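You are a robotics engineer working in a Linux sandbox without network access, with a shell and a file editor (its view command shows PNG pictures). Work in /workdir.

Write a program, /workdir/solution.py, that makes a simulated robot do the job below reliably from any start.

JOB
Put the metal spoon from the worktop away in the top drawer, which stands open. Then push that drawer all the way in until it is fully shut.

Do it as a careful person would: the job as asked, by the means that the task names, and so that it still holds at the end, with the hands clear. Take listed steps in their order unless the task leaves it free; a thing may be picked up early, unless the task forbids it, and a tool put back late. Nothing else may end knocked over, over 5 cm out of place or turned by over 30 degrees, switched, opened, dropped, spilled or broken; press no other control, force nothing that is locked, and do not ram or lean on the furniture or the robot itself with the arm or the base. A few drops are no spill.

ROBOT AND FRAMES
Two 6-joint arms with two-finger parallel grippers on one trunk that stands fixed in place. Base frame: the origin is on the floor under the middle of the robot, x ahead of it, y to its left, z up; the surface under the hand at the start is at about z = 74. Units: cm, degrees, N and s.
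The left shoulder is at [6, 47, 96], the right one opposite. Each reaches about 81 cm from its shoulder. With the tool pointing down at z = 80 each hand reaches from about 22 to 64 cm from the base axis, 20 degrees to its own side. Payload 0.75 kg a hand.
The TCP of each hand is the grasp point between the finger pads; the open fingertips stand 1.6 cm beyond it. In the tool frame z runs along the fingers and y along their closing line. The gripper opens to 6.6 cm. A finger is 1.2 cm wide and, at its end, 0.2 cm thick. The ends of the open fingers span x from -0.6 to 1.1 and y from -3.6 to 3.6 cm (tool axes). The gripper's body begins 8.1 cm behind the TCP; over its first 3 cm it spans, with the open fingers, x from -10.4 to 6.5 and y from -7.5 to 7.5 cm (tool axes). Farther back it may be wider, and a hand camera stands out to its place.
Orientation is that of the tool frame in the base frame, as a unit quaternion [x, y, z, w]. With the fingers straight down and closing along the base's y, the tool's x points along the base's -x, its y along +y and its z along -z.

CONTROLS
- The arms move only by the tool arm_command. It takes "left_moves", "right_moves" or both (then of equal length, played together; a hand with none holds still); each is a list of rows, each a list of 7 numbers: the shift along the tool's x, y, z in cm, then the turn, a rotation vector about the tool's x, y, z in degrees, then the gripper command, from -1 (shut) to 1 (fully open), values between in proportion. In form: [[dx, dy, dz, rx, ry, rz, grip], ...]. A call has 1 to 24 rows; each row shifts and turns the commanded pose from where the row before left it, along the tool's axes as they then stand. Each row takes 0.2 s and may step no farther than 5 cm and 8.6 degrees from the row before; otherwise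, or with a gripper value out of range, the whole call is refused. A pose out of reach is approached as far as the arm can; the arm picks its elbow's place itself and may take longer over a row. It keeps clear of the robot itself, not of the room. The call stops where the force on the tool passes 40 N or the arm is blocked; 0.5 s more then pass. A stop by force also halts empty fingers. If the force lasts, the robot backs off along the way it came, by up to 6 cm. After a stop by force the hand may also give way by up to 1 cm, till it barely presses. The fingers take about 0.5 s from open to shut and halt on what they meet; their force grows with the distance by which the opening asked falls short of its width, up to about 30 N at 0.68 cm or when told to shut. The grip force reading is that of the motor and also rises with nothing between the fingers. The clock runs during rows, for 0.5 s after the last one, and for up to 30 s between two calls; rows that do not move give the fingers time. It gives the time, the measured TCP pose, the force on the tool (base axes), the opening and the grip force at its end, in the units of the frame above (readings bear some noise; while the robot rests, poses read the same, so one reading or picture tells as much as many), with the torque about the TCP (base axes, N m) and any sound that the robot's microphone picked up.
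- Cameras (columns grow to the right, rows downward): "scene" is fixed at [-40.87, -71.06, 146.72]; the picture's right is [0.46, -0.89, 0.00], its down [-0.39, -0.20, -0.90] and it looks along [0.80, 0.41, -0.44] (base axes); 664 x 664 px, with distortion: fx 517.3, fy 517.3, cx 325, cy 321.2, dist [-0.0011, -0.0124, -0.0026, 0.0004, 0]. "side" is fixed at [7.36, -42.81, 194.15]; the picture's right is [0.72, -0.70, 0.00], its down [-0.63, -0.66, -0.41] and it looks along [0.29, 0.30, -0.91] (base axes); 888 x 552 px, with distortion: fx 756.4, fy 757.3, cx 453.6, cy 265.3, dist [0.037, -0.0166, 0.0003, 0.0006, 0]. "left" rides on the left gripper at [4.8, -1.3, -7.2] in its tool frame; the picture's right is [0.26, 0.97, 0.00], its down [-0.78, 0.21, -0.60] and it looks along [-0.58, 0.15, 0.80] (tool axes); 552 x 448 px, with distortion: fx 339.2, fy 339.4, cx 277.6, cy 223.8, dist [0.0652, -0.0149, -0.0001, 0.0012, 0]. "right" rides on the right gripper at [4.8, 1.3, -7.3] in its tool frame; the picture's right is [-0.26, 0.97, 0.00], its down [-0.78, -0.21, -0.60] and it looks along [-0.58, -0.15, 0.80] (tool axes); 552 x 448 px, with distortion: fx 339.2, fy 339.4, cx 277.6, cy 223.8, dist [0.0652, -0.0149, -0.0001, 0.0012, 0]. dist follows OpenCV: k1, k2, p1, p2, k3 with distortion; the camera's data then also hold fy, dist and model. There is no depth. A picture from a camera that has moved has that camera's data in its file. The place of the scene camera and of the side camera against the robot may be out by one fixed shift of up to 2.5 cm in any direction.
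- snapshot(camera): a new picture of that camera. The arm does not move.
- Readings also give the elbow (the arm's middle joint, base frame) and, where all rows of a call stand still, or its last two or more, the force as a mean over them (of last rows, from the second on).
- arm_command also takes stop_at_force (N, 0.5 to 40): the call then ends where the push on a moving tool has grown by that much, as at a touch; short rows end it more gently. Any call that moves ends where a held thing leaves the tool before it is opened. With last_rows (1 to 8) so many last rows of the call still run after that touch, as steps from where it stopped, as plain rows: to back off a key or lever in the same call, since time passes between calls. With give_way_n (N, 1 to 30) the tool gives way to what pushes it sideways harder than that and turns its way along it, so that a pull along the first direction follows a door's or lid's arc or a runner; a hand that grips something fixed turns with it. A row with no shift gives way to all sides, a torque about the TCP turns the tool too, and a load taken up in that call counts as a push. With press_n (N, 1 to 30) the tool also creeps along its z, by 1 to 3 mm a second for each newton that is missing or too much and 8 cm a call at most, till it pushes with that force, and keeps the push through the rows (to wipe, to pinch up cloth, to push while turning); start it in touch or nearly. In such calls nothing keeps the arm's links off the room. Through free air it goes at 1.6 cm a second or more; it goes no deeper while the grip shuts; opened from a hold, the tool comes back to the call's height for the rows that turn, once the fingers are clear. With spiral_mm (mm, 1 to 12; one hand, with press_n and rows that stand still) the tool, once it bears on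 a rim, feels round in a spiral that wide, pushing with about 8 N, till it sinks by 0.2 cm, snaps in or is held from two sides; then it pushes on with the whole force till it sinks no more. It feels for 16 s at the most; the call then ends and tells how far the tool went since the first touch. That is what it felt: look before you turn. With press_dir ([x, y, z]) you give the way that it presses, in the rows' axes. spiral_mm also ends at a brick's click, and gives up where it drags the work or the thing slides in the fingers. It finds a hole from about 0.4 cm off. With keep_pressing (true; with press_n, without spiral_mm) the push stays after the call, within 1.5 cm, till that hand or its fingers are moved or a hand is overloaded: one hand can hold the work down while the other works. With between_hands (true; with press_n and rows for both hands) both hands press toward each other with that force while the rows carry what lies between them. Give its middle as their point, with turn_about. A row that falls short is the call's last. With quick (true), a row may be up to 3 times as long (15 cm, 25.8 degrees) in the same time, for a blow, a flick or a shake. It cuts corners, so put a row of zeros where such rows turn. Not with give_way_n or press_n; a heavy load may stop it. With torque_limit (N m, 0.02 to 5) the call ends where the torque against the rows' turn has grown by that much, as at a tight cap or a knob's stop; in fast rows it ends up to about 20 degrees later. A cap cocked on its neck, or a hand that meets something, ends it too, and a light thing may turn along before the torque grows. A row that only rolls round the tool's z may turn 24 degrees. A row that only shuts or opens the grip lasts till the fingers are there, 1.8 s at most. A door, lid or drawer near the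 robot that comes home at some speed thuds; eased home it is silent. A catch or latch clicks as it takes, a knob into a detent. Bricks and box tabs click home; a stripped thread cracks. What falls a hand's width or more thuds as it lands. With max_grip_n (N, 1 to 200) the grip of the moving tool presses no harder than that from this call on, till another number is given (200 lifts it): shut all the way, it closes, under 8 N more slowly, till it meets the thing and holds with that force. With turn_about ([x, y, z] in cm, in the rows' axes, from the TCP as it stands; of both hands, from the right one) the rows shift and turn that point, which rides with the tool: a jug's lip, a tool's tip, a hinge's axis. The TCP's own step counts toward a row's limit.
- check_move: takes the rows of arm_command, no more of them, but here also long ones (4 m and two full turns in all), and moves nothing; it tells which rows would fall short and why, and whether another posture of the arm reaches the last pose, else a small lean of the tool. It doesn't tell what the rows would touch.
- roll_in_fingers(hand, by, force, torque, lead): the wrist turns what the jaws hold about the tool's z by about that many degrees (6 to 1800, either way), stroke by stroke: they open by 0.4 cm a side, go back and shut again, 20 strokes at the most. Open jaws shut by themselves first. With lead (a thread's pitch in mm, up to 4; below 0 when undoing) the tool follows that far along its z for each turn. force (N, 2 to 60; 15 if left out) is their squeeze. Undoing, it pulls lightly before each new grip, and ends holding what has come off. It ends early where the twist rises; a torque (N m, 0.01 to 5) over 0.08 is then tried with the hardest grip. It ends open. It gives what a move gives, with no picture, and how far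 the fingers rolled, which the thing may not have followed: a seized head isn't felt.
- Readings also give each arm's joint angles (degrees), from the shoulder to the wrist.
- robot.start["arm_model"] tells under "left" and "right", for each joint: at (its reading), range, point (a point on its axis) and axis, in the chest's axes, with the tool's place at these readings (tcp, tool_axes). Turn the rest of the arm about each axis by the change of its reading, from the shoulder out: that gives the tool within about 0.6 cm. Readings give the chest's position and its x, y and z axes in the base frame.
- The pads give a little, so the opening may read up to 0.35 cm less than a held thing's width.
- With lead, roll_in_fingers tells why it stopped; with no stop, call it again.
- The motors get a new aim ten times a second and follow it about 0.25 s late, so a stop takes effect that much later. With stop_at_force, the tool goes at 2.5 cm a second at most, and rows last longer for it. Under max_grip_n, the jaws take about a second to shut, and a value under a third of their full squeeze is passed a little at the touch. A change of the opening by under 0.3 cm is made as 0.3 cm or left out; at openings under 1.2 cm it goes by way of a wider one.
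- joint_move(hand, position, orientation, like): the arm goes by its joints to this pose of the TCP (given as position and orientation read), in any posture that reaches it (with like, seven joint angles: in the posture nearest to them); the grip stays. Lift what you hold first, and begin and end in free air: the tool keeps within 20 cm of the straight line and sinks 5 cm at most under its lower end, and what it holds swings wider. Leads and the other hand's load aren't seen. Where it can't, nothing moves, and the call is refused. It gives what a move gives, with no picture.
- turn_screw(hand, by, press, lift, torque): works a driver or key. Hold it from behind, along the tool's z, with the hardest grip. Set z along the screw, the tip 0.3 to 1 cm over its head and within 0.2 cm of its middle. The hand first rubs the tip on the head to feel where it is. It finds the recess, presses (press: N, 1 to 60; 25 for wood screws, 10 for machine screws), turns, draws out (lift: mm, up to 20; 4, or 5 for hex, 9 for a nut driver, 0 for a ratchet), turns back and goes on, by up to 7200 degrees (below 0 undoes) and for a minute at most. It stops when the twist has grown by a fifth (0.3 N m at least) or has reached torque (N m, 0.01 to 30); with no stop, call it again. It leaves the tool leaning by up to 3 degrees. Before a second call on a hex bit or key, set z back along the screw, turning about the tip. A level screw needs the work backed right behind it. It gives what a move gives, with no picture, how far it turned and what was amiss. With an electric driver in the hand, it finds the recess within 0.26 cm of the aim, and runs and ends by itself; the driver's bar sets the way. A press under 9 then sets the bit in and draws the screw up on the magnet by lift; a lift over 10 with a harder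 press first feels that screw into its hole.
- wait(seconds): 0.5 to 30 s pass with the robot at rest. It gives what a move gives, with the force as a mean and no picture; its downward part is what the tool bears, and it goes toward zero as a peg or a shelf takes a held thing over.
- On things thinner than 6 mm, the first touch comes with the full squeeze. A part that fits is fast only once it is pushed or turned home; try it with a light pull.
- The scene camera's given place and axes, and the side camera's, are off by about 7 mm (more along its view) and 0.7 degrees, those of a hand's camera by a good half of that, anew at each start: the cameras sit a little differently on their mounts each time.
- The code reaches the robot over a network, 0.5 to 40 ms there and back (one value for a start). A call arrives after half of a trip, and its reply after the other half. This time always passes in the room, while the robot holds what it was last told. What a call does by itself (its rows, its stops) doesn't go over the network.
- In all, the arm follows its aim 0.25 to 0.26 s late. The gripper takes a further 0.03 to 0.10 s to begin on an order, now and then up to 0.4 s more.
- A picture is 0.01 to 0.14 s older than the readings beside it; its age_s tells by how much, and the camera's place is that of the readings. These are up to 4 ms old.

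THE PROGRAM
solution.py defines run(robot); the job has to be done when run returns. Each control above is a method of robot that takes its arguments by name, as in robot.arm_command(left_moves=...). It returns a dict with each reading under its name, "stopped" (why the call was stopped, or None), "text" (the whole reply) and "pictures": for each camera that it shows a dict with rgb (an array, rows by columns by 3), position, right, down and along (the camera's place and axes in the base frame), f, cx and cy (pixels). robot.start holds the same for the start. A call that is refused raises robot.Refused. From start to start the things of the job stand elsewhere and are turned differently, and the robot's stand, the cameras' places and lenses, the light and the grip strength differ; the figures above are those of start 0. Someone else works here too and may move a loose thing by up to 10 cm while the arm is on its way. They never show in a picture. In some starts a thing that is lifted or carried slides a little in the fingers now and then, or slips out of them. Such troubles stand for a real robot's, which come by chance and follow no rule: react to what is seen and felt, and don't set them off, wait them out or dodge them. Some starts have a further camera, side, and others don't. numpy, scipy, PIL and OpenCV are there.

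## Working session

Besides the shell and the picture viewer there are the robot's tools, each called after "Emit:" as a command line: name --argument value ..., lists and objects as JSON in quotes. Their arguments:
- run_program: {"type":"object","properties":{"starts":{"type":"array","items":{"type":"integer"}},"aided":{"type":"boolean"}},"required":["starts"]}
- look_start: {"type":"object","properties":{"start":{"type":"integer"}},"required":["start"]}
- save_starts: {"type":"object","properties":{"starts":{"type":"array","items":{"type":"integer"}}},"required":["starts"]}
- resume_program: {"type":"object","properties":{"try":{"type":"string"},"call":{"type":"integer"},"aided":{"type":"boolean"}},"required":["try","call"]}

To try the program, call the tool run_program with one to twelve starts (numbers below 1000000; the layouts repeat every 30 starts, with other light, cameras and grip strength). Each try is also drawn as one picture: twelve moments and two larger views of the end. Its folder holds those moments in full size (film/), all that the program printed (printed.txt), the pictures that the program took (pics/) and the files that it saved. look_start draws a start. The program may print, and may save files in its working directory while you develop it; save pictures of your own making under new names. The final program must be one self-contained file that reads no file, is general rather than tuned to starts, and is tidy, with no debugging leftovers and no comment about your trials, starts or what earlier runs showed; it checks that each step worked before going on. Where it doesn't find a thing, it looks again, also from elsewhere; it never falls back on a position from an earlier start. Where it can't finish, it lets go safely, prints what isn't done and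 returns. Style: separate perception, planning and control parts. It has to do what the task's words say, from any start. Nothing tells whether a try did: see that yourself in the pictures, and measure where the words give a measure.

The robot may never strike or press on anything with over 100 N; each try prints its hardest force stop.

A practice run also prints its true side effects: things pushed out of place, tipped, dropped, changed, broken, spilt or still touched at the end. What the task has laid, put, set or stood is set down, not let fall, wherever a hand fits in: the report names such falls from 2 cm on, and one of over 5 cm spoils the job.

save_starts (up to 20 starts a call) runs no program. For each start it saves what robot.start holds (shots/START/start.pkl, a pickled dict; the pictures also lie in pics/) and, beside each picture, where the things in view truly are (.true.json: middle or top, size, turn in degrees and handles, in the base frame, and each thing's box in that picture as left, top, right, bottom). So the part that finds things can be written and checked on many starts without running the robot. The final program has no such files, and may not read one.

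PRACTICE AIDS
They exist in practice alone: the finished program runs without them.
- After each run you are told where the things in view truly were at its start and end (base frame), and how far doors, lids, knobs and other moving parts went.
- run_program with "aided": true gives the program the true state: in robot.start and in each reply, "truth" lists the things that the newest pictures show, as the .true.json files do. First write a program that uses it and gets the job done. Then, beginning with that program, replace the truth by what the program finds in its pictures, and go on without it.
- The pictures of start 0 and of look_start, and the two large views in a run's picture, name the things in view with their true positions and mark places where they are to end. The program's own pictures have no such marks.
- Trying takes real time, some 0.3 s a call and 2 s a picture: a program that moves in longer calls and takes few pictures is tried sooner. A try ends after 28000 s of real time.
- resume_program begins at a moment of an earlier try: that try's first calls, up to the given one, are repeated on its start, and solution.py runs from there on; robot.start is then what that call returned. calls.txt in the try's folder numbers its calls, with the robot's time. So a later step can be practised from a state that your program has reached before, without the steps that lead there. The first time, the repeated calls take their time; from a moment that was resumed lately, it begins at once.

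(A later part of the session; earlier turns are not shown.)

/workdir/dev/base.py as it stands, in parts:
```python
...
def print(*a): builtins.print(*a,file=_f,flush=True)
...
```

Emit:
run_program --starts '[10032,10033,10034,10035,10036,10037,10038,10039,10040,10041,10042,10043]'

```text
start 10032: the program ran to its end; ended at 92 s after 48 calls; force stops 0; side effects: none; picture: runs/046_start10032/film.png
truly, at the start (base frame, cm): spoon middle [40.5, -45.9, 91.9], turned -60.0 degrees; top sink unit drawer inside top [58.4, -15.3, 76.8], turned -135.0 degrees; top sink unit drawer middle [53.7, -10.6, 78.7], slid to 32.0 (shut 0.0, open 47.5); tub of dish soap paste middle [65.0, -49.4, 92.7], turned -135.0 degrees; oven glove middle [78.7, -24.8, 92.4], turned -130.0 degrees
truly, at the end (base frame, cm): spoon middle [66.0, -36.4, 77.7], turned 44.0 degrees; top sink unit drawer middle [76.3, -33.3, 78.7], slid to -0.0 (shut 0.0, open 47.5)
truly, parts that move: top sink unit drawer slides from 0 (shut) to 475 (open) mm: 320 at the start, -0 to 320 on the way, -0 at the end; second sink unit drawer slides from 0 (shut) to 475 (open) mm: 0 at the start, 0 to 0 on the way, 0 at the end; third sink unit drawer slides from 0 (shut) to 475 (open) mm: 0 at the start, 0 to 0 on the way, 0 at the end
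The spoon lies in the top drawer, and the drawer is shut.

start 10033: the program ran to its end; ended at 125 s after 64 calls; force stops 0; side effects: none; picture: runs/046_start10033/film.png
truly, at the start (base frame, cm): spoon middle [43.7, -49.4, 91.9], turned -177.0 degrees; top sink unit drawer inside top [58.4, -15.3, 76.8], turned -135.0 degrees; top sink unit drawer middle [53.7, -10.6, 78.7], slid to 32.0 (shut 0.0, open 47.5)
truly, at the end (base frame, cm): spoon middle [65.4, -35.0, 77.7], turned 25.0 degrees; top sink unit drawer middle [76.3, -33.3, 78.7], slid to -0.0 (shut 0.0, open 47.5)
truly, parts that move: top sink unit drawer slides from 0 (shut) to 475 (open) mm: 320 at the start, -0 to 320 on the way, -0 at the end; second sink unit drawer slides from 0 (shut) to 475 (open) mm: 0 at the start, 0 to 0 on the way, 0 at the end; third sink unit drawer slides from 0 (shut) to 475 (open) mm: 0 at the start, 0 to 0 on the way, 0 at the end
The spoon lies in the top drawer, and the drawer is shut.

start 10034: the program ran to its end; ended at 107 s after 61 calls; force stops 0; side effects: none; picture: runs/046_start10034/film.png
truly, at the start (base frame, cm): spoon middle [42.2, -37.3, 91.9], turned 52.0 degrees; top sink unit drawer inside top [58.4, -15.3, 76.8], turned -135.0 degrees; top sink unit drawer middle [53.7, -10.6, 78.7], slid to 32.0 (shut 0.0, open 47.5); tub of dish soap paste middle [64.1, -48.5, 92.7], turned -135.0 degrees
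truly, at the end (base frame, cm): spoon middle [67.0, -34.9, 77.7], turned 42.0 degrees; top sink unit drawer middle [76.3, -33.3, 78.7], slid to -0.0 (shut 0.0, open 47.5)
truly, parts that move: top sink unit drawer slides from 0 (shut) to 475 (open) mm: 320 at the start, 0 to 320 on the way, -0 at the end; second sink unit drawer slides from 0 (shut) to 475 (open) mm: 0 at the start, 0 to 0 on the way, 0 at the end; third sink unit drawer slides from 0 (shut) to 475 (open) mm: 0 at the start, 0 to 0 on the way, 0 at the end
The spoon lies in the top drawer, and the drawer is shut.

start 10035: the program ran to its end; ended at 98 s after 52 calls; force stops 0; side effects: none; picture: runs/046_start10035/film.png
truly, at the start (base frame, cm): spoon middle [52.0, -36.3, 91.9], turned -22.0 degrees; top sink unit drawer inside top [61.9, -11.8, 76.8], turned -135.0 degrees; top sink unit drawer middle [57.2, -7.1, 78.7], slid to 32.0 (shut 0.0, open 47.5); tub of dish soap paste middle [68.3, -45.7, 92.7], turned -135.0 degrees
truly, at the end (base frame, cm): spoon middle [68.2, -33.7, 77.7], turned 43.0 degrees; top sink unit drawer middle [79.9, -29.7, 78.7], slid to -0.0 (shut 0.0, open 47.5)
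truly, parts that move: top sink unit drawer slides from 0 (shut) to 475 (open) mm: 320 at the start, 0 to 320 on the way, -0 at the end; second sink unit drawer slides from 0 (shut) to 475 (open) mm: 0 at the start, 0 to 0 on the way, 0 at the end; third sink unit drawer slides from 0 (shut) to 475 (open) mm: 0 at the start, 0 to 0 on the way, 0 at the end
The spoon lies in the top drawer, and the drawer is shut.

start 10036: the program ran to its end; ended at 101 s after 50 calls; force stops 0; side effects: none; picture: runs/046_start10036/film.png
truly, at the start (base frame, cm): spoon middle [54.8, -38.5, 91.9], turned -114.0 degrees; top sink unit drawer inside top [61.9, -11.8, 76.8], turned -135.0 degrees; top sink unit drawer middle [57.2, -7.1, 78.7], slid to 32.0 (shut 0.0, open 47.5); tap spout middle [47.9, -93.5, 118.2], turned to 0.0 degrees (shut 0.0, open 60.0)
truly, at the end (base frame, cm): spoon middle [69.1, -32.8, 77.7], turned 40.0 degrees; top sink unit drawer middle [79.9, -29.7, 78.7], slid to -0.0 (shut 0.0, open 47.5)
truly, parts that move: top sink unit drawer slides from 0 (shut) to 475 (open) mm: 320 at the start, 0 to 320 on the way, -0 at the end; tap spout turns from 0 (shut) to 60 (open) degrees: 0 at the start, 0 to 0 on the way, 0 at the end; second sink unit drawer slides from 0 (shut) to 475 (open) mm: 0 at the start, 0 to 0 on the way, 0 at the end; third sink unit drawer slides from 0 (shut) to 475 (open) mm: 0 at the start, 0 to 0 on the way, 0 at the end
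The spoon lies in the top drawer, and the drawer is shut.

start 10037: the program ran to its end; ended at 97 s after 52 calls; force stops 0; side effects: none; picture: runs/046_start10037/film.png
truly, at the start (base frame, cm): spoon middle [50.6, -39.6, 91.9], turned 40.0 degrees; top sink unit drawer inside top [61.9, -11.8, 76.8], turned -135.0 degrees; top sink unit drawer middle [57.2, -7.1, 78.7], slid to 32.0 (shut 0.0, open 47.5)
truly, at the end (base frame, cm): spoon middle [69.2, -32.0, 77.7], turned 47.0 degrees; top sink unit drawer middle [79.9, -29.7, 78.7], slid to -0.0 (shut 0.0, open 47.5)
truly, parts that move: top sink unit drawer slides from 0 (shut) to 475 (open) mm: 320 at the start, -0 to 320 on the way, -0 at the end; second sink unit drawer slides from 0 (shut) to 475 (open) mm: 0 at the start, 0 to 0 on the way, 0 at the end; third sink unit drawer slides from 0 (shut) to 475 (open) mm: 0 at the start, 0 to 0 on the way, 0 at the end
The spoon lies in the top drawer, and the drawer is shut.

start 10038: the program ran to its end; ended at 98 s after 51 calls; force stops 0; side effects: none; picture: runs/046_start10038/film.png
truly, at the start (base frame, cm): spoon middle [54.2, -43.9, 91.9], turned -102.0 degrees; top sink unit drawer inside top [61.9, -11.8, 76.8], turned -135.0 degrees; top sink unit drawer middle [57.2, -7.1, 78.7], slid to 32.0 (shut 0.0, open 47.5)
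truly, at the end (base frame, cm): spoon middle [70.2, -32.7, 77.7], turned 42.0 degrees; top sink unit drawer middle [79.9, -29.7, 78.7], slid to -0.0 (shut 0.0, open 47.5)
truly, parts that move: top sink unit drawer slides from 0 (shut) to 475 (open) mm: 320 at the start, -0 to 322.1 on the way, -0 at the end; second sink unit drawer slides from 0 (shut) to 475 (open) mm: 0 at the start, 0 to 0 on the way, 0 at the end; third sink unit drawer slides from 0 (shut) to 475 (open) mm: 0 at the start, 0 to 0 on the way, 0 at the end
The spoon lies in the top drawer, and the drawer is shut.

start 10039: the program ran to its end; ended at 97 s after 52 calls; force stops 0; side effects: none; picture: runs/046_start10039/film.png
truly, at the start (base frame, cm): spoon middle [33.2, -48.6, 91.9], turned 35.0 degrees; top sink unit drawer inside top [58.4, -15.3, 76.8], turned -135.0 degrees; top sink unit drawer middle [53.7, -10.6, 78.7], slid to 32.0 (shut 0.0, open 47.5); tub of dish soap paste middle [63.4, -55.4, 92.7], turned -135.0 degrees
truly, at the end (base frame, cm): spoon middle [67.1, -35.4, 77.7], turned 45.0 degrees; top sink unit drawer middle [76.3, -33.3, 78.7], slid to -0.0 (shut 0.0, open 47.5)
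truly, parts that move: top sink unit drawer slides from 0 (shut) to 475 (open) mm: 320 at the start, 0 to 320 on the way, -0 at the end; second sink unit drawer slides from 0 (shut) to 475 (open) mm: 0 at the start, 0 to 0 on the way, 0 at the end; third sink unit drawer slides from 0 (shut) to 475 (open) mm: 0 at the start, 0 to 0 on the way, 0 at the end
The spoon lies in the top drawer, and the drawer is shut.

start 10040: the program ran to its end; ended at 94 s after 51 calls; force stops 0; side effects: none; picture: runs/046_start10040/film.png
truly, at the start (base frame, cm): spoon middle [46.8, -44.5, 91.9], turned 17.0 degrees; top sink unit drawer inside top [61.9, -11.8, 76.8], turned -135.0 degrees; top sink unit drawer middle [57.2, -7.1, 78.7], slid to 32.0 (shut 0.0, open 47.5)
truly, at the end (base frame, cm): spoon middle [70.2, -30.8, 77.7], turned 45.0 degrees; top sink unit drawer middle [79.9, -29.7, 78.7], slid to -0.0 (shut 0.0, open 47.5)
truly, parts that move: top sink unit drawer slides from 0 (shut) to 475 (open) mm: 320 at the start, 0 to 320 on the way, -0 at the end; second sink unit drawer slides from 0 (shut) to 475 (open) mm: 0 at the start, 0 to 0 on the way, 0 at the end; third sink unit drawer slides from 0 (shut) to 475 (open) mm: 0 at the start, 0 to 0 on the way, 0 at the end
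The spoon lies in the top drawer, and the drawer is shut.

start 10041: the program ran to its end; ended at 106 s after 59 calls; force stops 0; side effects: none; picture: runs/046_start10041/film.png
truly, at the start (base frame, cm): spoon middle [53.9, -41.1, 91.9], turned -82.0 degrees; top sink unit drawer inside top [58.4, -15.3, 76.8], turned -135.0 degrees; top sink unit drawer middle [53.7, -10.6, 78.7], slid to 32.0 (shut 0.0, open 47.5); tub of dish soap paste middle [64.6, -54.2, 92.7], turned -135.0 degrees
truly, at the end (base frame, cm): spoon middle [65.0, -36.6, 77.7], turned 44.0 degrees; top sink unit drawer middle [76.3, -33.3, 78.7], slid to -0.0 (shut 0.0, open 47.5)
truly, parts that move: top sink unit drawer slides from 0 (shut) to 475 (open) mm: 320 at the start, 0 to 323.8 on the way, -0 at the end; tap spout turns from 0 (shut) to 60 (open) degrees: 0 at the start, 0 to 0 on the way, 0 at the end; second sink unit drawer slides from 0 (shut) to 475 (open) mm: 0 at the start, 0 to 0 on the way, 0 at the end; third sink unit drawer slides from 0 (shut) to 475 (open) mm: 0 at the start, 0 to 0 on the way, 0 at the end
The spoon lies in the top drawer, and the drawer is shut.

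start 10042: the program ran to its end; ended at 95 s after 51 calls; force stops 0; side effects: none; picture: runs/046_start10042/film.png
truly, at the start (base frame, cm): spoon middle [41.5, -47.2, 91.9], turned -49.0 degrees; top sink unit drawer inside top [58.4, -15.3, 76.8], turned -135.0 degrees; top sink unit drawer middle [53.7, -10.6, 78.7], slid to 32.0 (shut 0.0, open 47.5)
truly, at the end (base frame, cm): spoon middle [67.0, -36.1, 77.7], turned 44.0 degrees; top sink unit drawer middle [76.3, -33.3, 78.7], slid to -0.0 (shut 0.0, open 47.5)
truly, parts that move: top sink unit drawer slides from 0 (shut) to 475 (open) mm: 320 at the start, 0 to 322.5 on the way, -0 at the end; second sink unit drawer slides from 0 (shut) to 475 (open) mm: 0 at the start, 0 to 0 on the way, 0 at the end; third sink unit drawer slides from 0 (shut) to 475 (open) mm: 0 at the start, 0 to 0 on the way, 0 at the end
The spoon lies in the top drawer, and the drawer is shut.

start 10043: the program ran to its end; ended at 102 s after 53 calls; force stops 0; side effects: none; picture: runs/046_start10043/film.png
truly, at the start (base frame, cm): spoon middle [50.6, -44.6, 91.9], turned 165.0 degrees; top sink unit drawer inside top [65.4, -15.3, 76.8], turned -135.0 degrees; top sink unit drawer middle [60.8, -10.6, 78.7], slid to 32.0 (shut 0.0, open 47.5)
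truly, at the end (base frame, cm): spoon middle [72.4, -35.8, 77.7], turned 50.0 degrees; top sink unit drawer middle [83.4, -33.3, 78.7], slid to -0.0 (shut 0.0, open 47.5)
truly, parts that move: top sink unit drawer slides from 0 (shut) to 475 (open) mm: 320 at the start, 0 to 322.7 on the way, -0 at the end; second sink unit drawer slides from 0 (shut) to 475 (open) mm: 0 at the start, 0 to 0 on the way, 0 at the end; third sink unit drawer slides from 0 (shut) to 475 (open) mm: 0 at the start, 0 to 0 on the way, 0 at the end
The spoon lies in the top drawer, and the drawer is shut.
```

```bash
cd /workdir && cat > dev/sheet.py <<'E'
import sys,glob
from PIL import Image,ImageDraw
fs=[f for a in sys.argv[2:] for f in sorted(glob.glob(a))]; cols=int(sys.argv[1]); W,H=368,299
o=Image.new('RGB',(W*cols,H*((len(fs)+cols-1)//cols)))
for i,f in enumerate(fs):
    m=Image.open(f).convert('RGB').resize((W,H)); ImageDraw.Draw(m).text((4,4),f.split('/')[1][9:]+' '+f.split('/')[-1],fill=(255,0,0)); o.paste(m,((i%cols)*W,(i//cols)*H))
o.save('/workdir/v/a.png')
E
python dev/sheet.py 4 'runs/045_start10029/pics/0[0-9][0-9]_right.png'; ls runs/045_start10029/pics/*right.png | wc -l
```

```text
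12
```

View /workdir/v/a.png

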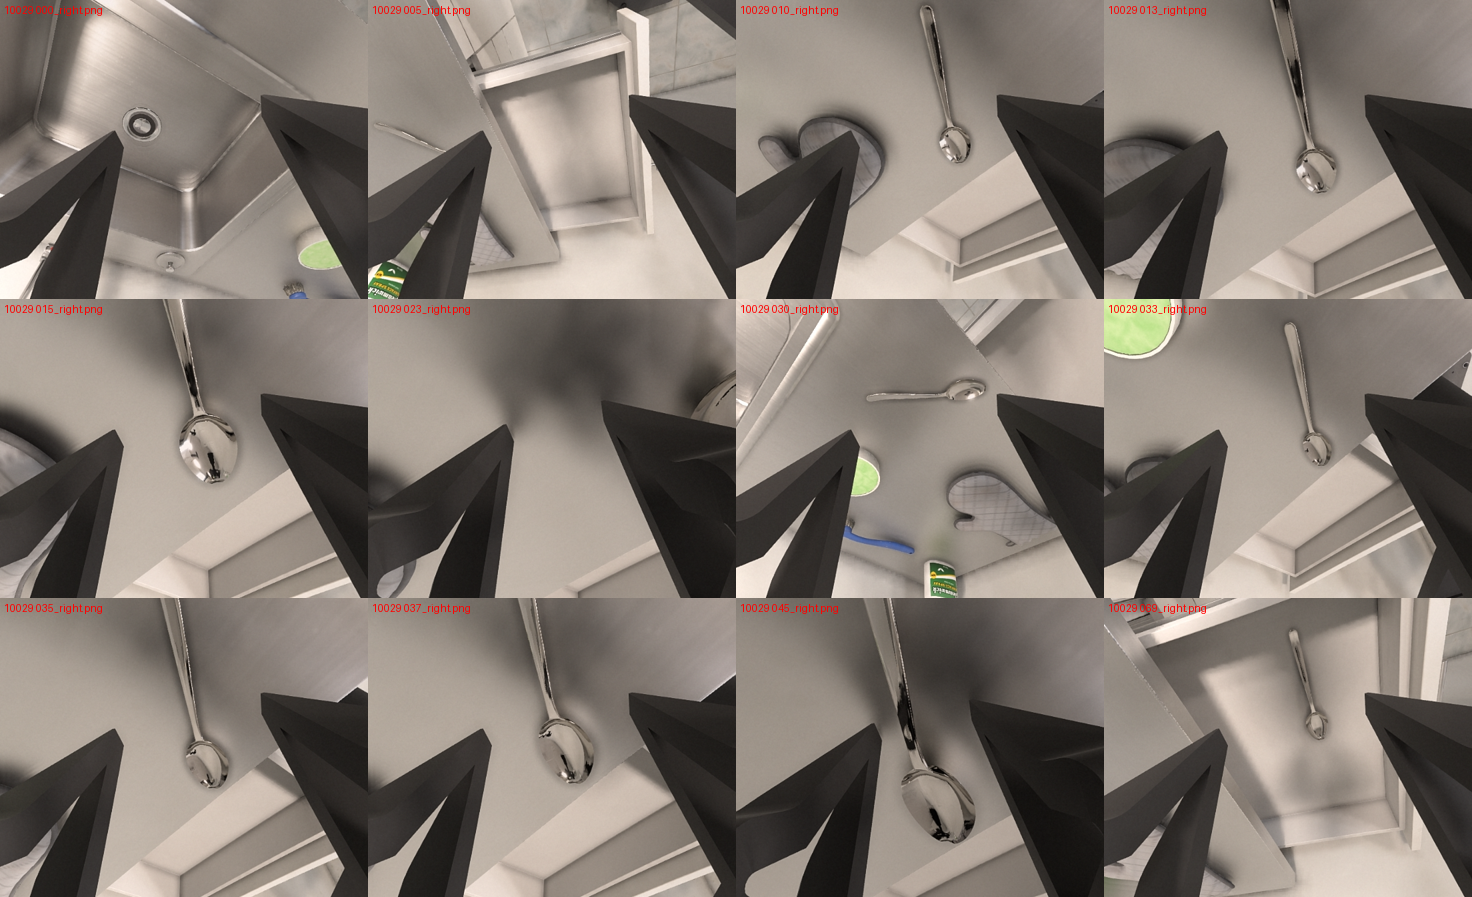

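Emit:
run_program --starts '[10044,10045,10046,10047,10048,10049,10068,10086,10093,10119,10137,10158]'

```text
start 10044: the program ran to its end; ended at 137 s after 75 calls; force stops 0; side effects: none; picture: runs/047_start10044/film.png
truly, at the start (base frame, cm): spoon middle [50.2, -34.8, 91.9], turned -91.0 degrees; top sink unit drawer inside top [61.9, -11.8, 76.8], turned -135.0 degrees; top sink unit drawer middle [57.2, -7.1, 78.7], slid to 32.0 (shut 0.0, open 47.5)
truly, at the end (base frame, cm): spoon middle [68.5, -32.7, 77.7], turned 43.0 degrees; top sink unit drawer middle [79.9, -29.7, 78.7], slid to -0.0 (shut 0.0, open 47.5)
truly, parts that move: top sink unit drawer slides from 0 (shut) to 475 (open) mm: 320 at the start, 0 to 320 on the way, -0 at the end; second sink unit drawer slides from 0 (shut) to 475 (open) mm: 0 at the start, 0 to 0 on the way, 0 at the end; tap spout turns from 0 (shut) to 60 (open) degrees: 0 at the start, 0 to 0 on the way, 0 at the end; third sink unit drawer slides from 0 (shut) to 475 (open) mm: 0 at the start, 0 to 0 on the way, 0 at the end
The spoon lies in the top drawer, and the drawer is shut.

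start 10045: the program ran to its end; ended at 94 s after 53 calls; force stops 0; side effects: none; picture: runs/047_start10045/film.png
truly, at the start (base frame, cm): spoon middle [51.0, -38.8, 91.9], turned 63.0 degrees; top sink unit drawer inside top [58.4, -15.3, 76.8], turned -135.0 degrees; top sink unit drawer middle [53.7, -10.6, 78.7], slid to 32.0 (shut 0.0, open 47.5); tub of dish soap paste middle [61.9, -56.9, 92.7], turned -135.0 degrees; oven glove middle [78.7, -24.8, 92.4], turned -130.0 degrees
truly, at the end (base frame, cm): spoon middle [66.2, -34.9, 77.7], turned 37.0 degrees; top sink unit drawer middle [76.3, -33.3, 78.7], slid to -0.0 (shut 0.0, open 47.5)
truly, parts that move: top sink unit drawer slides from 0 (shut) to 475 (open) mm: 320 at the start, -0 to 320 on the way, -0 at the end; second sink unit drawer slides from 0 (shut) to 475 (open) mm: 0 at the start, 0 to 0 on the way, 0 at the end; third sink unit drawer slides from 0 (shut) to 475 (open) mm: 0 at the start, 0 to 0 on the way, 0 at the end
The spoon lies in the top drawer, and the drawer is shut.

start 10046: the program ran to its end; ended at 100 s after 51 calls; force stops 0; side effects: none; picture: runs/047_start10046/film.png
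truly, at the start (base frame, cm): spoon middle [50.6, -33.2, 91.9], turned -79.0 degrees; top sink unit drawer inside top [58.4, -15.3, 76.8], turned -135.0 degrees; top sink unit drawer middle [53.7, -10.6, 78.7], slid to 32.0 (shut 0.0, open 47.5)
truly, at the end (base frame, cm): spoon middle [66.1, -35.5, 77.7], turned 46.0 degrees; top sink unit drawer middle [76.3, -33.3, 78.7], slid to -0.0 (shut 0.0, open 47.5)
truly, parts that move: top sink unit drawer slides from 0 (shut) to 475 (open) mm: 320 at the start, 0 to 320 on the way, -0 at the end; second sink unit drawer slides from 0 (shut) to 475 (open) mm: 0 at the start, 0 to 0 on the way, 0 at the end; third sink unit drawer slides from 0 (shut) to 475 (open) mm: 0 at the start, 0 to 0 on the way, 0 at the end
The spoon lies in the top drawer, and the drawer is shut.

start 10047: the program ran to its end; ended at 99 s after 51 calls; force stops 0; side effects: none; picture: runs/047_start10047/film.png
truly, at the start (base frame, cm): spoon middle [51.1, -44.2, 91.9], turned -103.0 degrees; top sink unit drawer inside top [58.4, -15.3, 76.8], turned -135.0 degrees; top sink unit drawer middle [53.7, -10.6, 78.7], slid to 32.0 (shut 0.0, open 47.5)
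truly, at the end (base frame, cm): spoon middle [64.9, -36.6, 77.7], turned 41.0 degrees; top sink unit drawer middle [76.3, -33.3, 78.7], slid to -0.0 (shut 0.0, open 47.5)
truly, parts that move: top sink unit drawer slides from 0 (shut) to 475 (open) mm: 320 at the start, -0 to 320 on the way, -0 at the end; second sink unit drawer slides from 0 (shut) to 475 (open) mm: 0 at the start, 0 to 0 on the way, 0 at the end; third sink unit drawer slides from 0 (shut) to 475 (open) mm: 0 at the start, 0 to 0 on the way, 0 at the end
The spoon lies in the top drawer, and the drawer is shut.

start 10048: the program ran to its end; ended at 100 s after 53 calls; force stops 0; side effects: none; picture: runs/047_start10048/film.png
truly, at the start (base frame, cm): spoon middle [54.0, -35.2, 91.9], turned 121.0 degrees; top sink unit drawer inside top [61.9, -11.8, 76.8], turned -135.0 degrees; top sink unit drawer middle [57.2, -7.1, 78.7], slid to 32.0 (shut 0.0, open 47.5); tap spout middle [47.9, -93.5, 118.2], turned to 0.0 degrees (shut 0.0, open 60.0); tap lever middle [49.2, -103.2, 98.2], turned to 0.0 degrees (shut 0.0, open 40.0); plug middle [66.5, -85.2, 92.6], turned -135.0 degrees
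truly, at the end (base frame, cm): spoon middle [69.2, -31.9, 77.7], turned 45.0 degrees; top sink unit drawer middle [79.9, -29.7, 78.7], slid to -0.0 (shut 0.0, open 47.5)
truly, parts that move: top sink unit drawer slides from 0 (shut) to 475 (open) mm: 320 at the start, 0 to 320 on the way, -0 at the end; tap spout turns from 0 (shut) to 60 (open) degrees: 0 at the start, 0 to 0 on the way, 0 at the end; tap lever turns from 0 (shut) to 40 (open) degrees: 0 at the start, 0 to 0 on the way, 0 at the end; second sink unit drawer slides from 0 (shut) to 475 (open) mm: 0 at the start, 0 to 0 on the way, 0 at the end; third sink unit drawer slides from 0 (shut) to 475 (open) mm: 0 at the start, 0 to 0 on the way, 0 at the end
The spoon lies in the top drawer, and the drawer is shut.

start 10049: the program ran to its end; ended at 95 s after 51 calls; force stops 0; side effects: none; picture: runs/047_start10049/film.png
truly, at the start (base frame, cm): spoon middle [47.0, -47.7, 91.9], turned 6.0 degrees; top sink unit drawer inside top [61.9, -18.9, 76.8], turned -135.0 degrees; top sink unit drawer middle [57.2, -14.2, 78.7], slid to 32.0 (shut 0.0, open 47.5)
truly, at the end (base frame, cm): spoon middle [68.6, -40.0, 77.7], turned 45.0 degrees; top sink unit drawer middle [79.9, -36.8, 78.7], slid to -0.0 (shut 0.0, open 47.5)
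truly, parts that move: top sink unit drawer slides from 0 (shut) to 475 (open) mm: 320 at the start, 0 to 320 on the way, -0 at the end; second sink unit drawer slides from 0 (shut) to 475 (open) mm: 0 at the start, 0 to 0 on the way, 0 at the end; third sink unit drawer slides from 0 (shut) to 475 (open) mm: 0 at the start, 0 to 0 on the way, 0 at the end
The spoon lies in the top drawer, and the drawer is shut.

start 10068: the program ran to its end; ended at 101 s after 52 calls; force stops 0; side effects: none; picture: runs/047_start10068/film.png
truly, at the start (base frame, cm): spoon middle [54.2, -43.9, 91.9], turned -102.0 degrees; top sink unit drawer inside top [61.9, -11.8, 76.8], turned -135.0 degrees; top sink unit drawer middle [57.2, -7.1, 78.7], slid to 32.0 (shut 0.0, open 47.5); tub of dish soap paste middle [73.5, -45.3, 92.7], turned -135.0 degrees
truly, at the end (base frame, cm): spoon middle [69.2, -32.9, 77.7], turned 43.0 degrees; top sink unit drawer middle [79.9, -29.7, 78.7], slid to -0.0 (shut 0.0, open 47.5)
truly, parts that move: top sink unit drawer slides from 0 (shut) to 475 (open) mm: 320 at the start, -0 to 323.2 on the way, -0 at the end; second sink unit drawer slides from 0 (shut) to 475 (open) mm: 0 at the start, 0 to 0 on the way, 0 at the end; third sink unit drawer slides from 0 (shut) to 475 (open) mm: 0 at the start, 0 to 0 on the way, 0 at the end
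The spoon lies in the top drawer, and the drawer is shut.

start 10086: the program ran to its end; ended at 99 s after 51 calls; force stops 0; side effects: none; picture: runs/047_start10086/film.png
truly, at the start (base frame, cm): spoon middle [49.6, -40.4, 91.9], turned -100.0 degrees; top sink unit drawer inside top [58.4, -15.3, 76.8], turned -135.0 degrees; top sink unit drawer middle [53.7, -10.6, 78.7], slid to 32.0 (shut 0.0, open 47.5); tub of dish soap paste middle [62.6, -56.1, 92.7], turned -135.0 degrees; oven glove middle [78.7, -24.8, 92.4], turned -130.0 degrees
truly, at the end (base frame, cm): spoon middle [66.4, -35.7, 77.7], turned 46.0 degrees; top sink unit drawer middle [76.3, -33.3, 78.7], slid to -0.0 (shut 0.0, open 47.5)
truly, parts that move: top sink unit drawer slides from 0 (shut) to 475 (open) mm: 320 at the start, 0 to 320 on the way, -0 at the end; second sink unit drawer slides from 0 (shut) to 475 (open) mm: 0 at the start, 0 to 0 on the way, 0 at the end; third sink unit drawer slides from 0 (shut) to 475 (open) mm: 0 at the start, 0 to 0 on the way, 0 at the end
The spoon lies in the top drawer, and the drawer is shut.

start 10093: the program ran to its end; ended at 106 s after 53 calls; force stops 0; side effects: none; picture: runs/047_start10093/film.png
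truly, at the start (base frame, cm): spoon middle [43.7, -49.4, 91.9], turned -177.0 degrees; top sink unit drawer inside top [58.4, -15.3, 76.8], turned -135.0 degrees; top sink unit drawer middle [53.7, -10.6, 78.7], slid to 32.0 (shut 0.0, open 47.5); tub of dish soap paste middle [64.8, -54.0, 92.7], turned -135.0 degrees
truly, at the end (base frame, cm): spoon middle [65.7, -35.9, 77.7], turned 43.0 degrees; top sink unit drawer middle [76.3, -33.3, 78.7], slid to -0.0 (shut 0.0, open 47.5)
truly, parts that move: top sink unit drawer slides from 0 (shut) to 475 (open) mm: 320 at the start, 0 to 320 on the way, -0 at the end; second sink unit drawer slides from 0 (shut) to 475 (open) mm: 0 at the start, 0 to 0 on the way, 0 at the end; third sink unit drawer slides from 0 (shut) to 475 (open) mm: 0 at the start, 0 to 0 on the way, 0 at the end
The spoon lies in the top drawer, and the drawer is shut.

start 10119: the program ran to its end; ended at 99 s after 51 calls; force stops 0; side effects: none; picture: runs/047_start10119/film.png
truly, at the start (base frame, cm): spoon middle [58.1, -33.5, 91.9], turned 96.0 degrees; top sink unit drawer inside top [61.9, -11.8, 76.8], turned -135.0 degrees; top sink unit drawer middle [57.2, -7.1, 78.7], slid to 32.0 (shut 0.0, open 47.5); tap spout middle [48.0, -93.5, 118.2], turned to 0.0 degrees (shut 0.0, open 60.0)
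truly, at the end (base frame, cm): spoon middle [70.2, -31.8, 77.7], turned 44.0 degrees; top sink unit drawer middle [79.9, -29.7, 78.7], slid to -0.0 (shut 0.0, open 47.5)
truly, parts that move: top sink unit drawer slides from 0 (shut) to 475 (open) mm: 320 at the start, -0 to 320.4 on the way, -0 at the end; tap spout turns from 0 (shut) to 60 (open) degrees: 0 at the start, 0 to 0 on the way, 0 at the end; second sink unit drawer slides from 0 (shut) to 475 (open) mm: 0 at the start, 0 to 0 on the way, 0 at the end; third sink unit drawer slides from 0 (shut) to 475 (open) mm: 0 at the start, 0 to 0 on the way, 0 at the end
The spoon lies in the top drawer, and the drawer is shut.

start 10137: the program ran to its end; ended at 95 s after 48 calls; force stops 0; side effects: none; picture: runs/047_start10137/film.png
truly, at the start (base frame, cm): spoon middle [51.1, -44.2, 91.9], turned -103.0 degrees; top sink unit drawer inside top [58.4, -15.3, 76.8], turned -135.0 degrees; top sink unit drawer middle [53.7, -10.6, 78.7], slid to 32.0 (shut 0.0, open 47.5); tub of dish soap paste middle [61.7, -57.1, 92.7], turned -135.0 degrees
truly, at the end (base frame, cm): spoon middle [65.6, -36.7, 77.7], turned 38.0 degrees; top sink unit drawer middle [76.3, -33.3, 78.7], slid to -0.0 (shut 0.0, open 47.5)
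truly, parts that move: top sink unit drawer slides from 0 (shut) to 475 (open) mm: 320 at the start, -0 to 320 on the way, -0 at the end; second sink unit drawer slides from 0 (shut) to 475 (open) mm: 0 at the start, 0 to 0 on the way, 0 at the end; third sink unit drawer slides from 0 (shut) to 475 (open) mm: 0 at the start, 0 to 0 on the way, 0 at the end
The spoon lies in the top drawer, and the drawer is shut.

start 10158: the program ran to its end; ended at 108 s after 56 calls; force stops 0; side effects: none; picture: runs/047_start10158/film.png
truly, at the start (base frame, cm): spoon middle [54.2, -43.9, 91.9], turned -102.0 degrees; top sink unit drawer inside top [61.9, -11.8, 76.8], turned -135.0 degrees; top sink unit drawer middle [57.2, -7.1, 78.7], slid to 32.0 (shut 0.0, open 47.5)
truly, at the end (base frame, cm): spoon middle [67.5, -34.4, 77.7], turned 42.0 degrees; top sink unit drawer middle [79.9, -29.7, 78.7], slid to -0.0 (shut 0.0, open 47.5)
truly, parts that move: top sink unit drawer slides from 0 (shut) to 475 (open) mm: 320 at the start, 0 to 322.7 on the way, -0 at the end; second sink unit drawer slides from 0 (shut) to 475 (open) mm: 0 at the start, 0 to 0 on the way, 0 at the end; third sink unit drawer slides from 0 (shut) to 475 (open) mm: 0 at the start, 0 to 0 on the way, 0 at the end
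The spoon lies in the top drawer, and the drawer is shut.
```

```bash
cd /workdir && python - <<'E'
import glob
from PIL import Image,ImageDraw
ds=sorted(glob.glob('runs/04[567]_start*')); W,H=245,199
o=Image.new('RGB',(W*6,H*6))
for i,d in enumerate(ds):
    m=Image.open(sorted(glob.glob(d+'/pics/*_right.png'))[-1]).convert('RGB').resize((W,H),Image.LANCZOS); ImageDraw.Draw(m).text((4,4),d[-5:],fill=(255,0,0)); o.paste(m,((i%6)*W,(i//6)*H))
o.save('v/last.png')
ds=['046_start10033','046_start10034','046_start10041','047_start10044']; W,H=184,149
rows=[sorted(glob.glob(f'runs/{d}/pics/*_right.png'))[2:] for d in ds]
o=Image.new('RGB',(W*max(map(len,rows)),H*4))
for j,r in enumerate(rows):
    for i,f in enumerate(r):
        m=Image.open(f).convert('RGB').resize((W,H),Image.LANCZOS); ImageDraw.Draw(m).text((4,4),ds[j][-5:]+' '+f[-13:-10],fill=(255,0,0)); o.paste(m,(i*W,j*H))
o.save('v/long.png'); print(o.size)
E
sha1sum solution.py runs/047_start10158/solution.py; cat runs/04[567]_*/printed.txt | sort | uniq -c
```

```text
(2208, 596)
272000dd4753923750e97267ccc6be4e836873fb  solution.py
272000dd4753923750e97267ccc6be4e836873fb  runs/047_start10158/solution.py
     36 The spoon lies in the top drawer, and the drawer is shut.
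```

View /workdir/v/last.png

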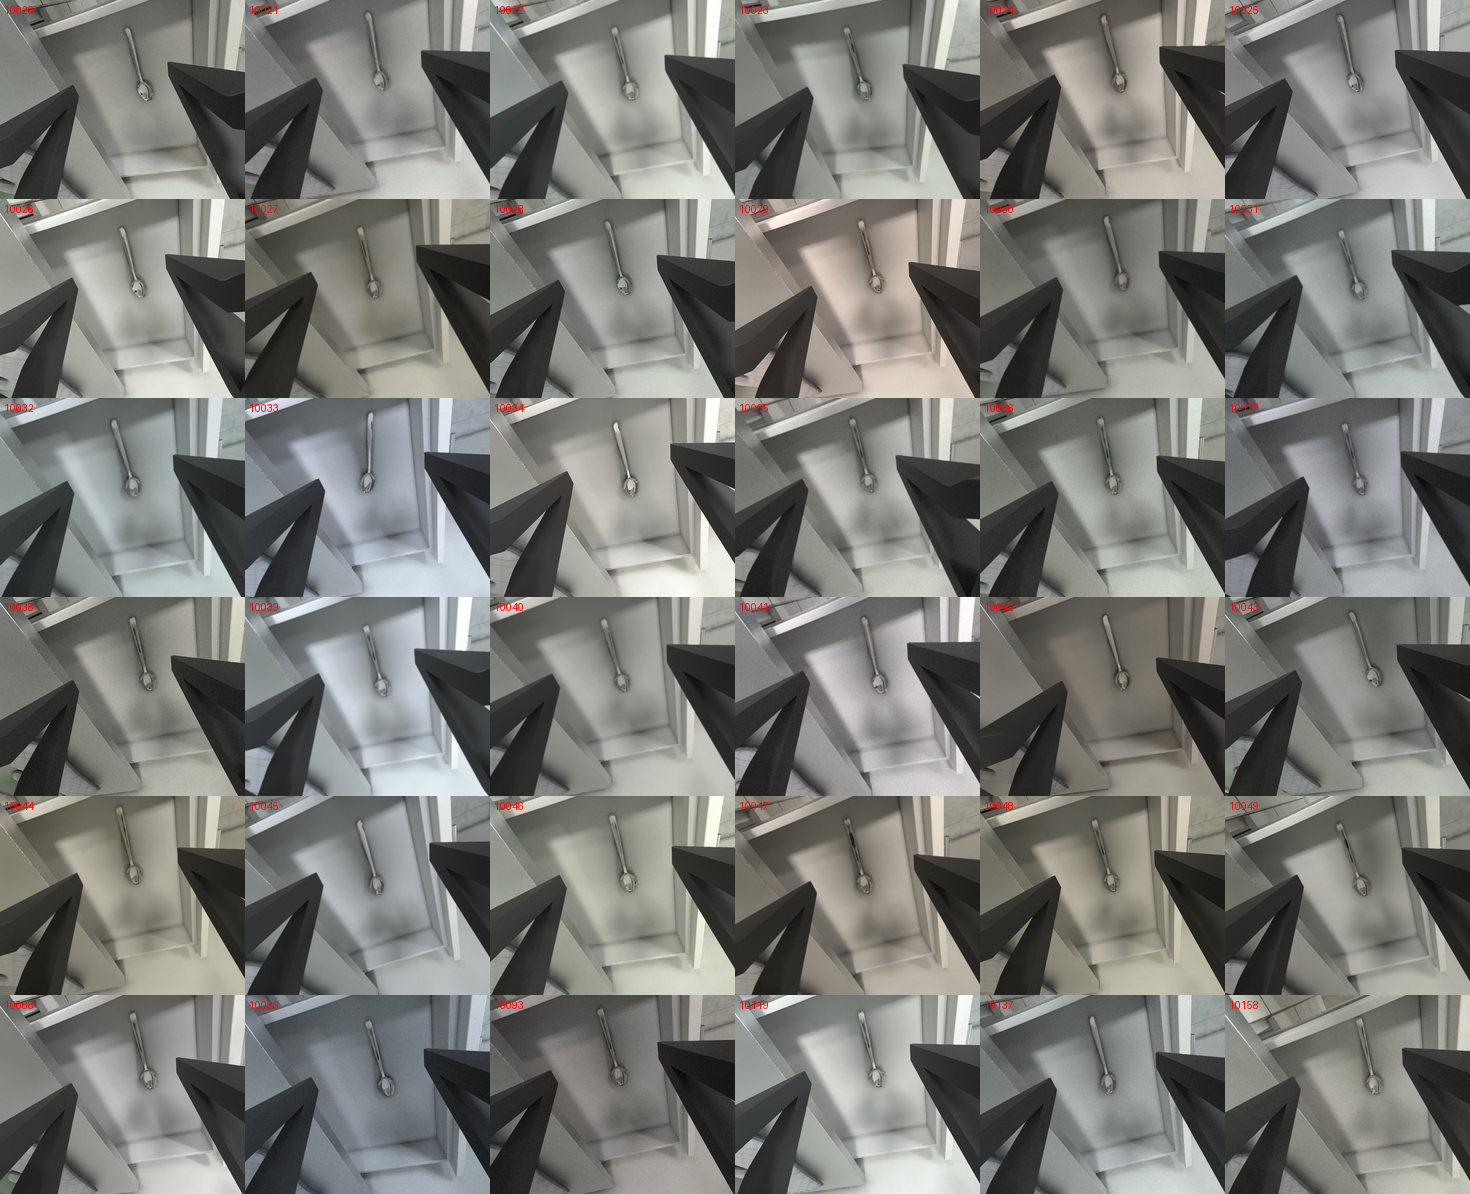

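View /workdir/v/long.png

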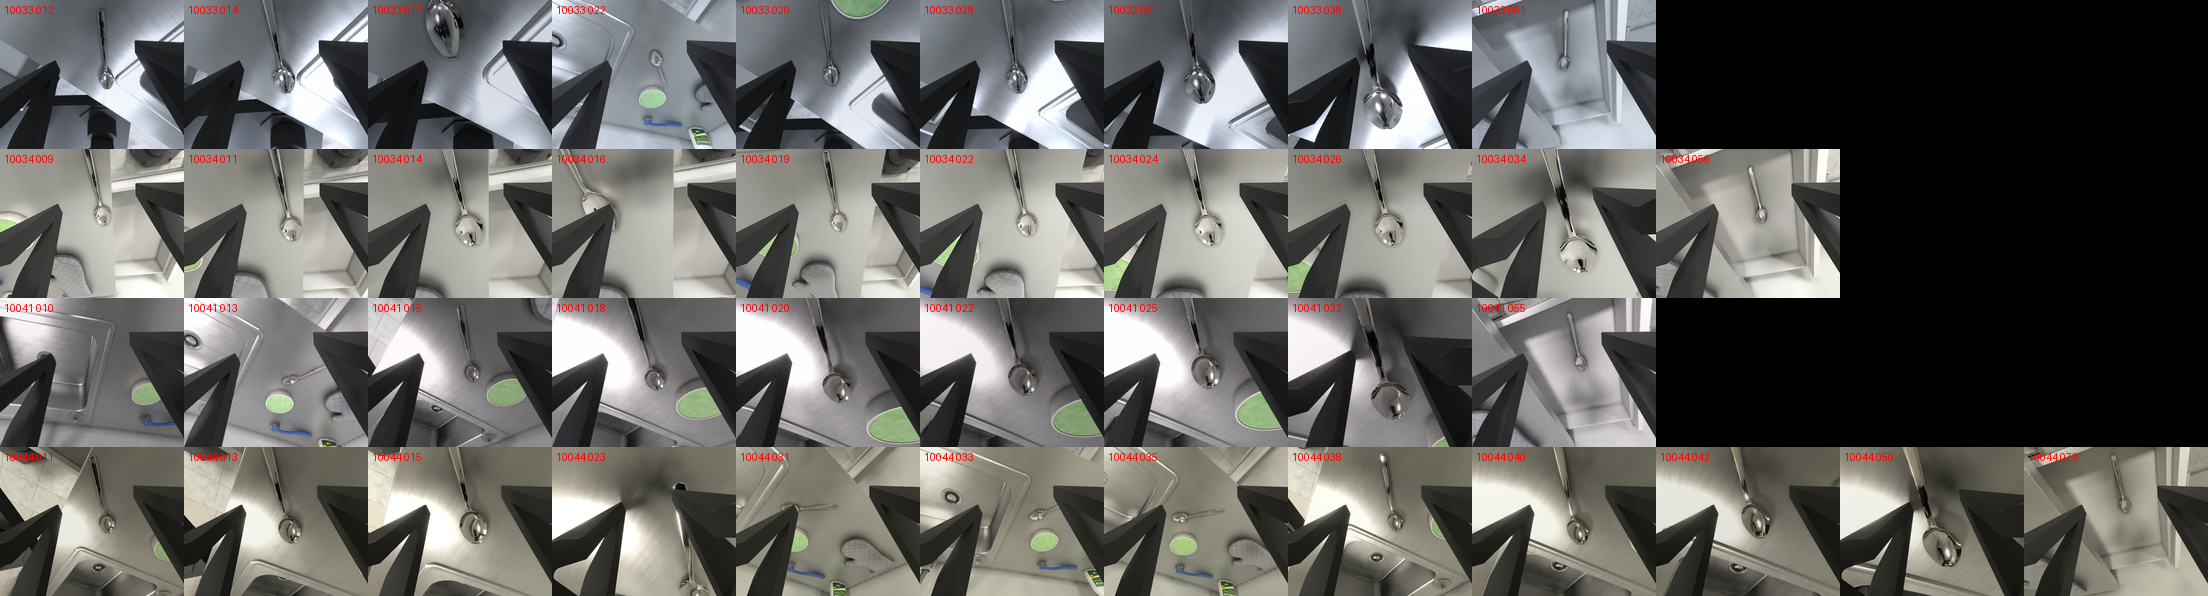

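View /workdir/runs/047_start10044/film.png

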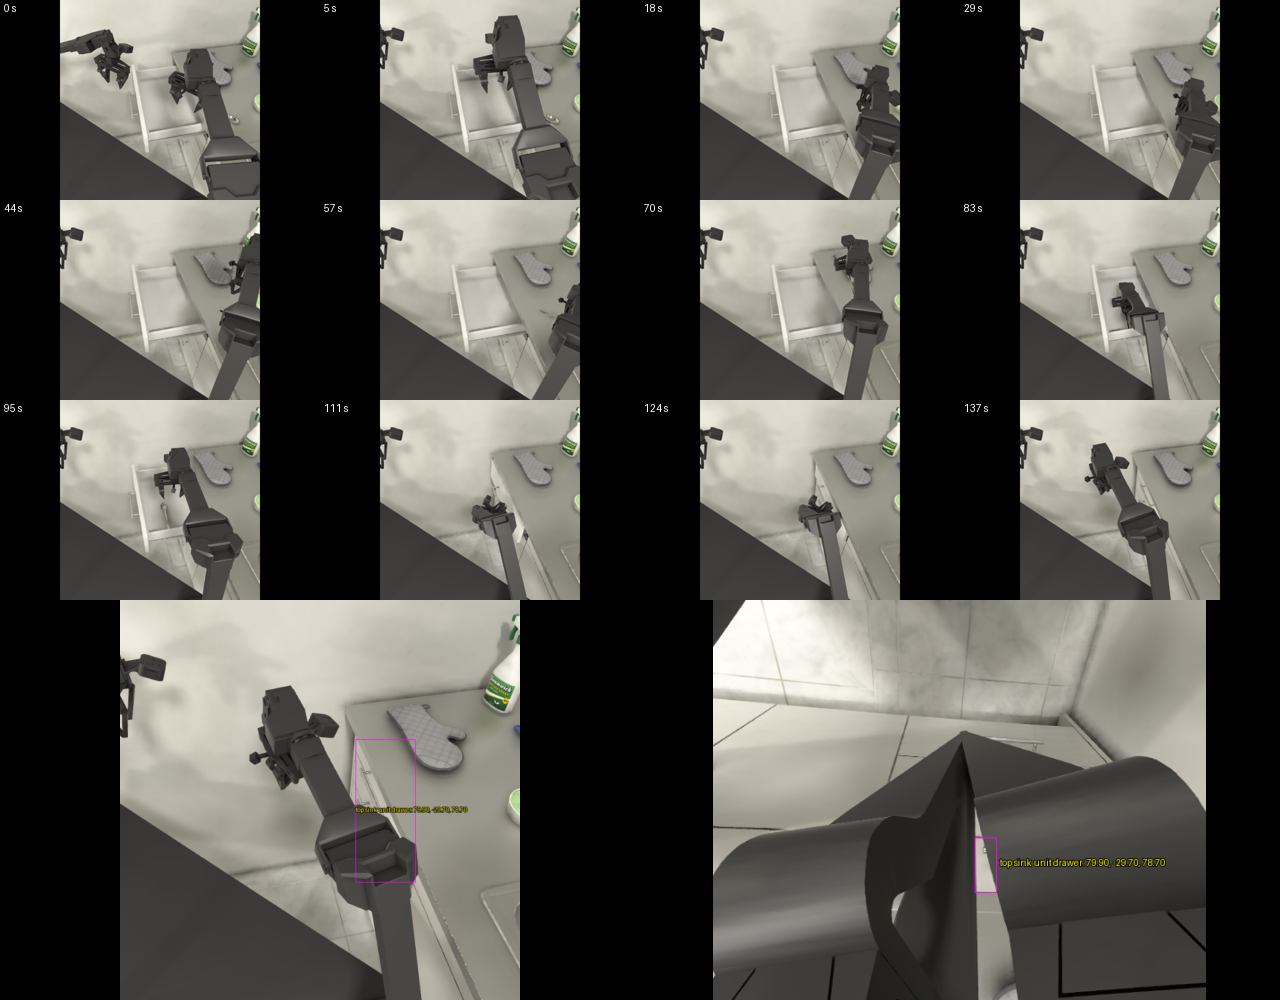

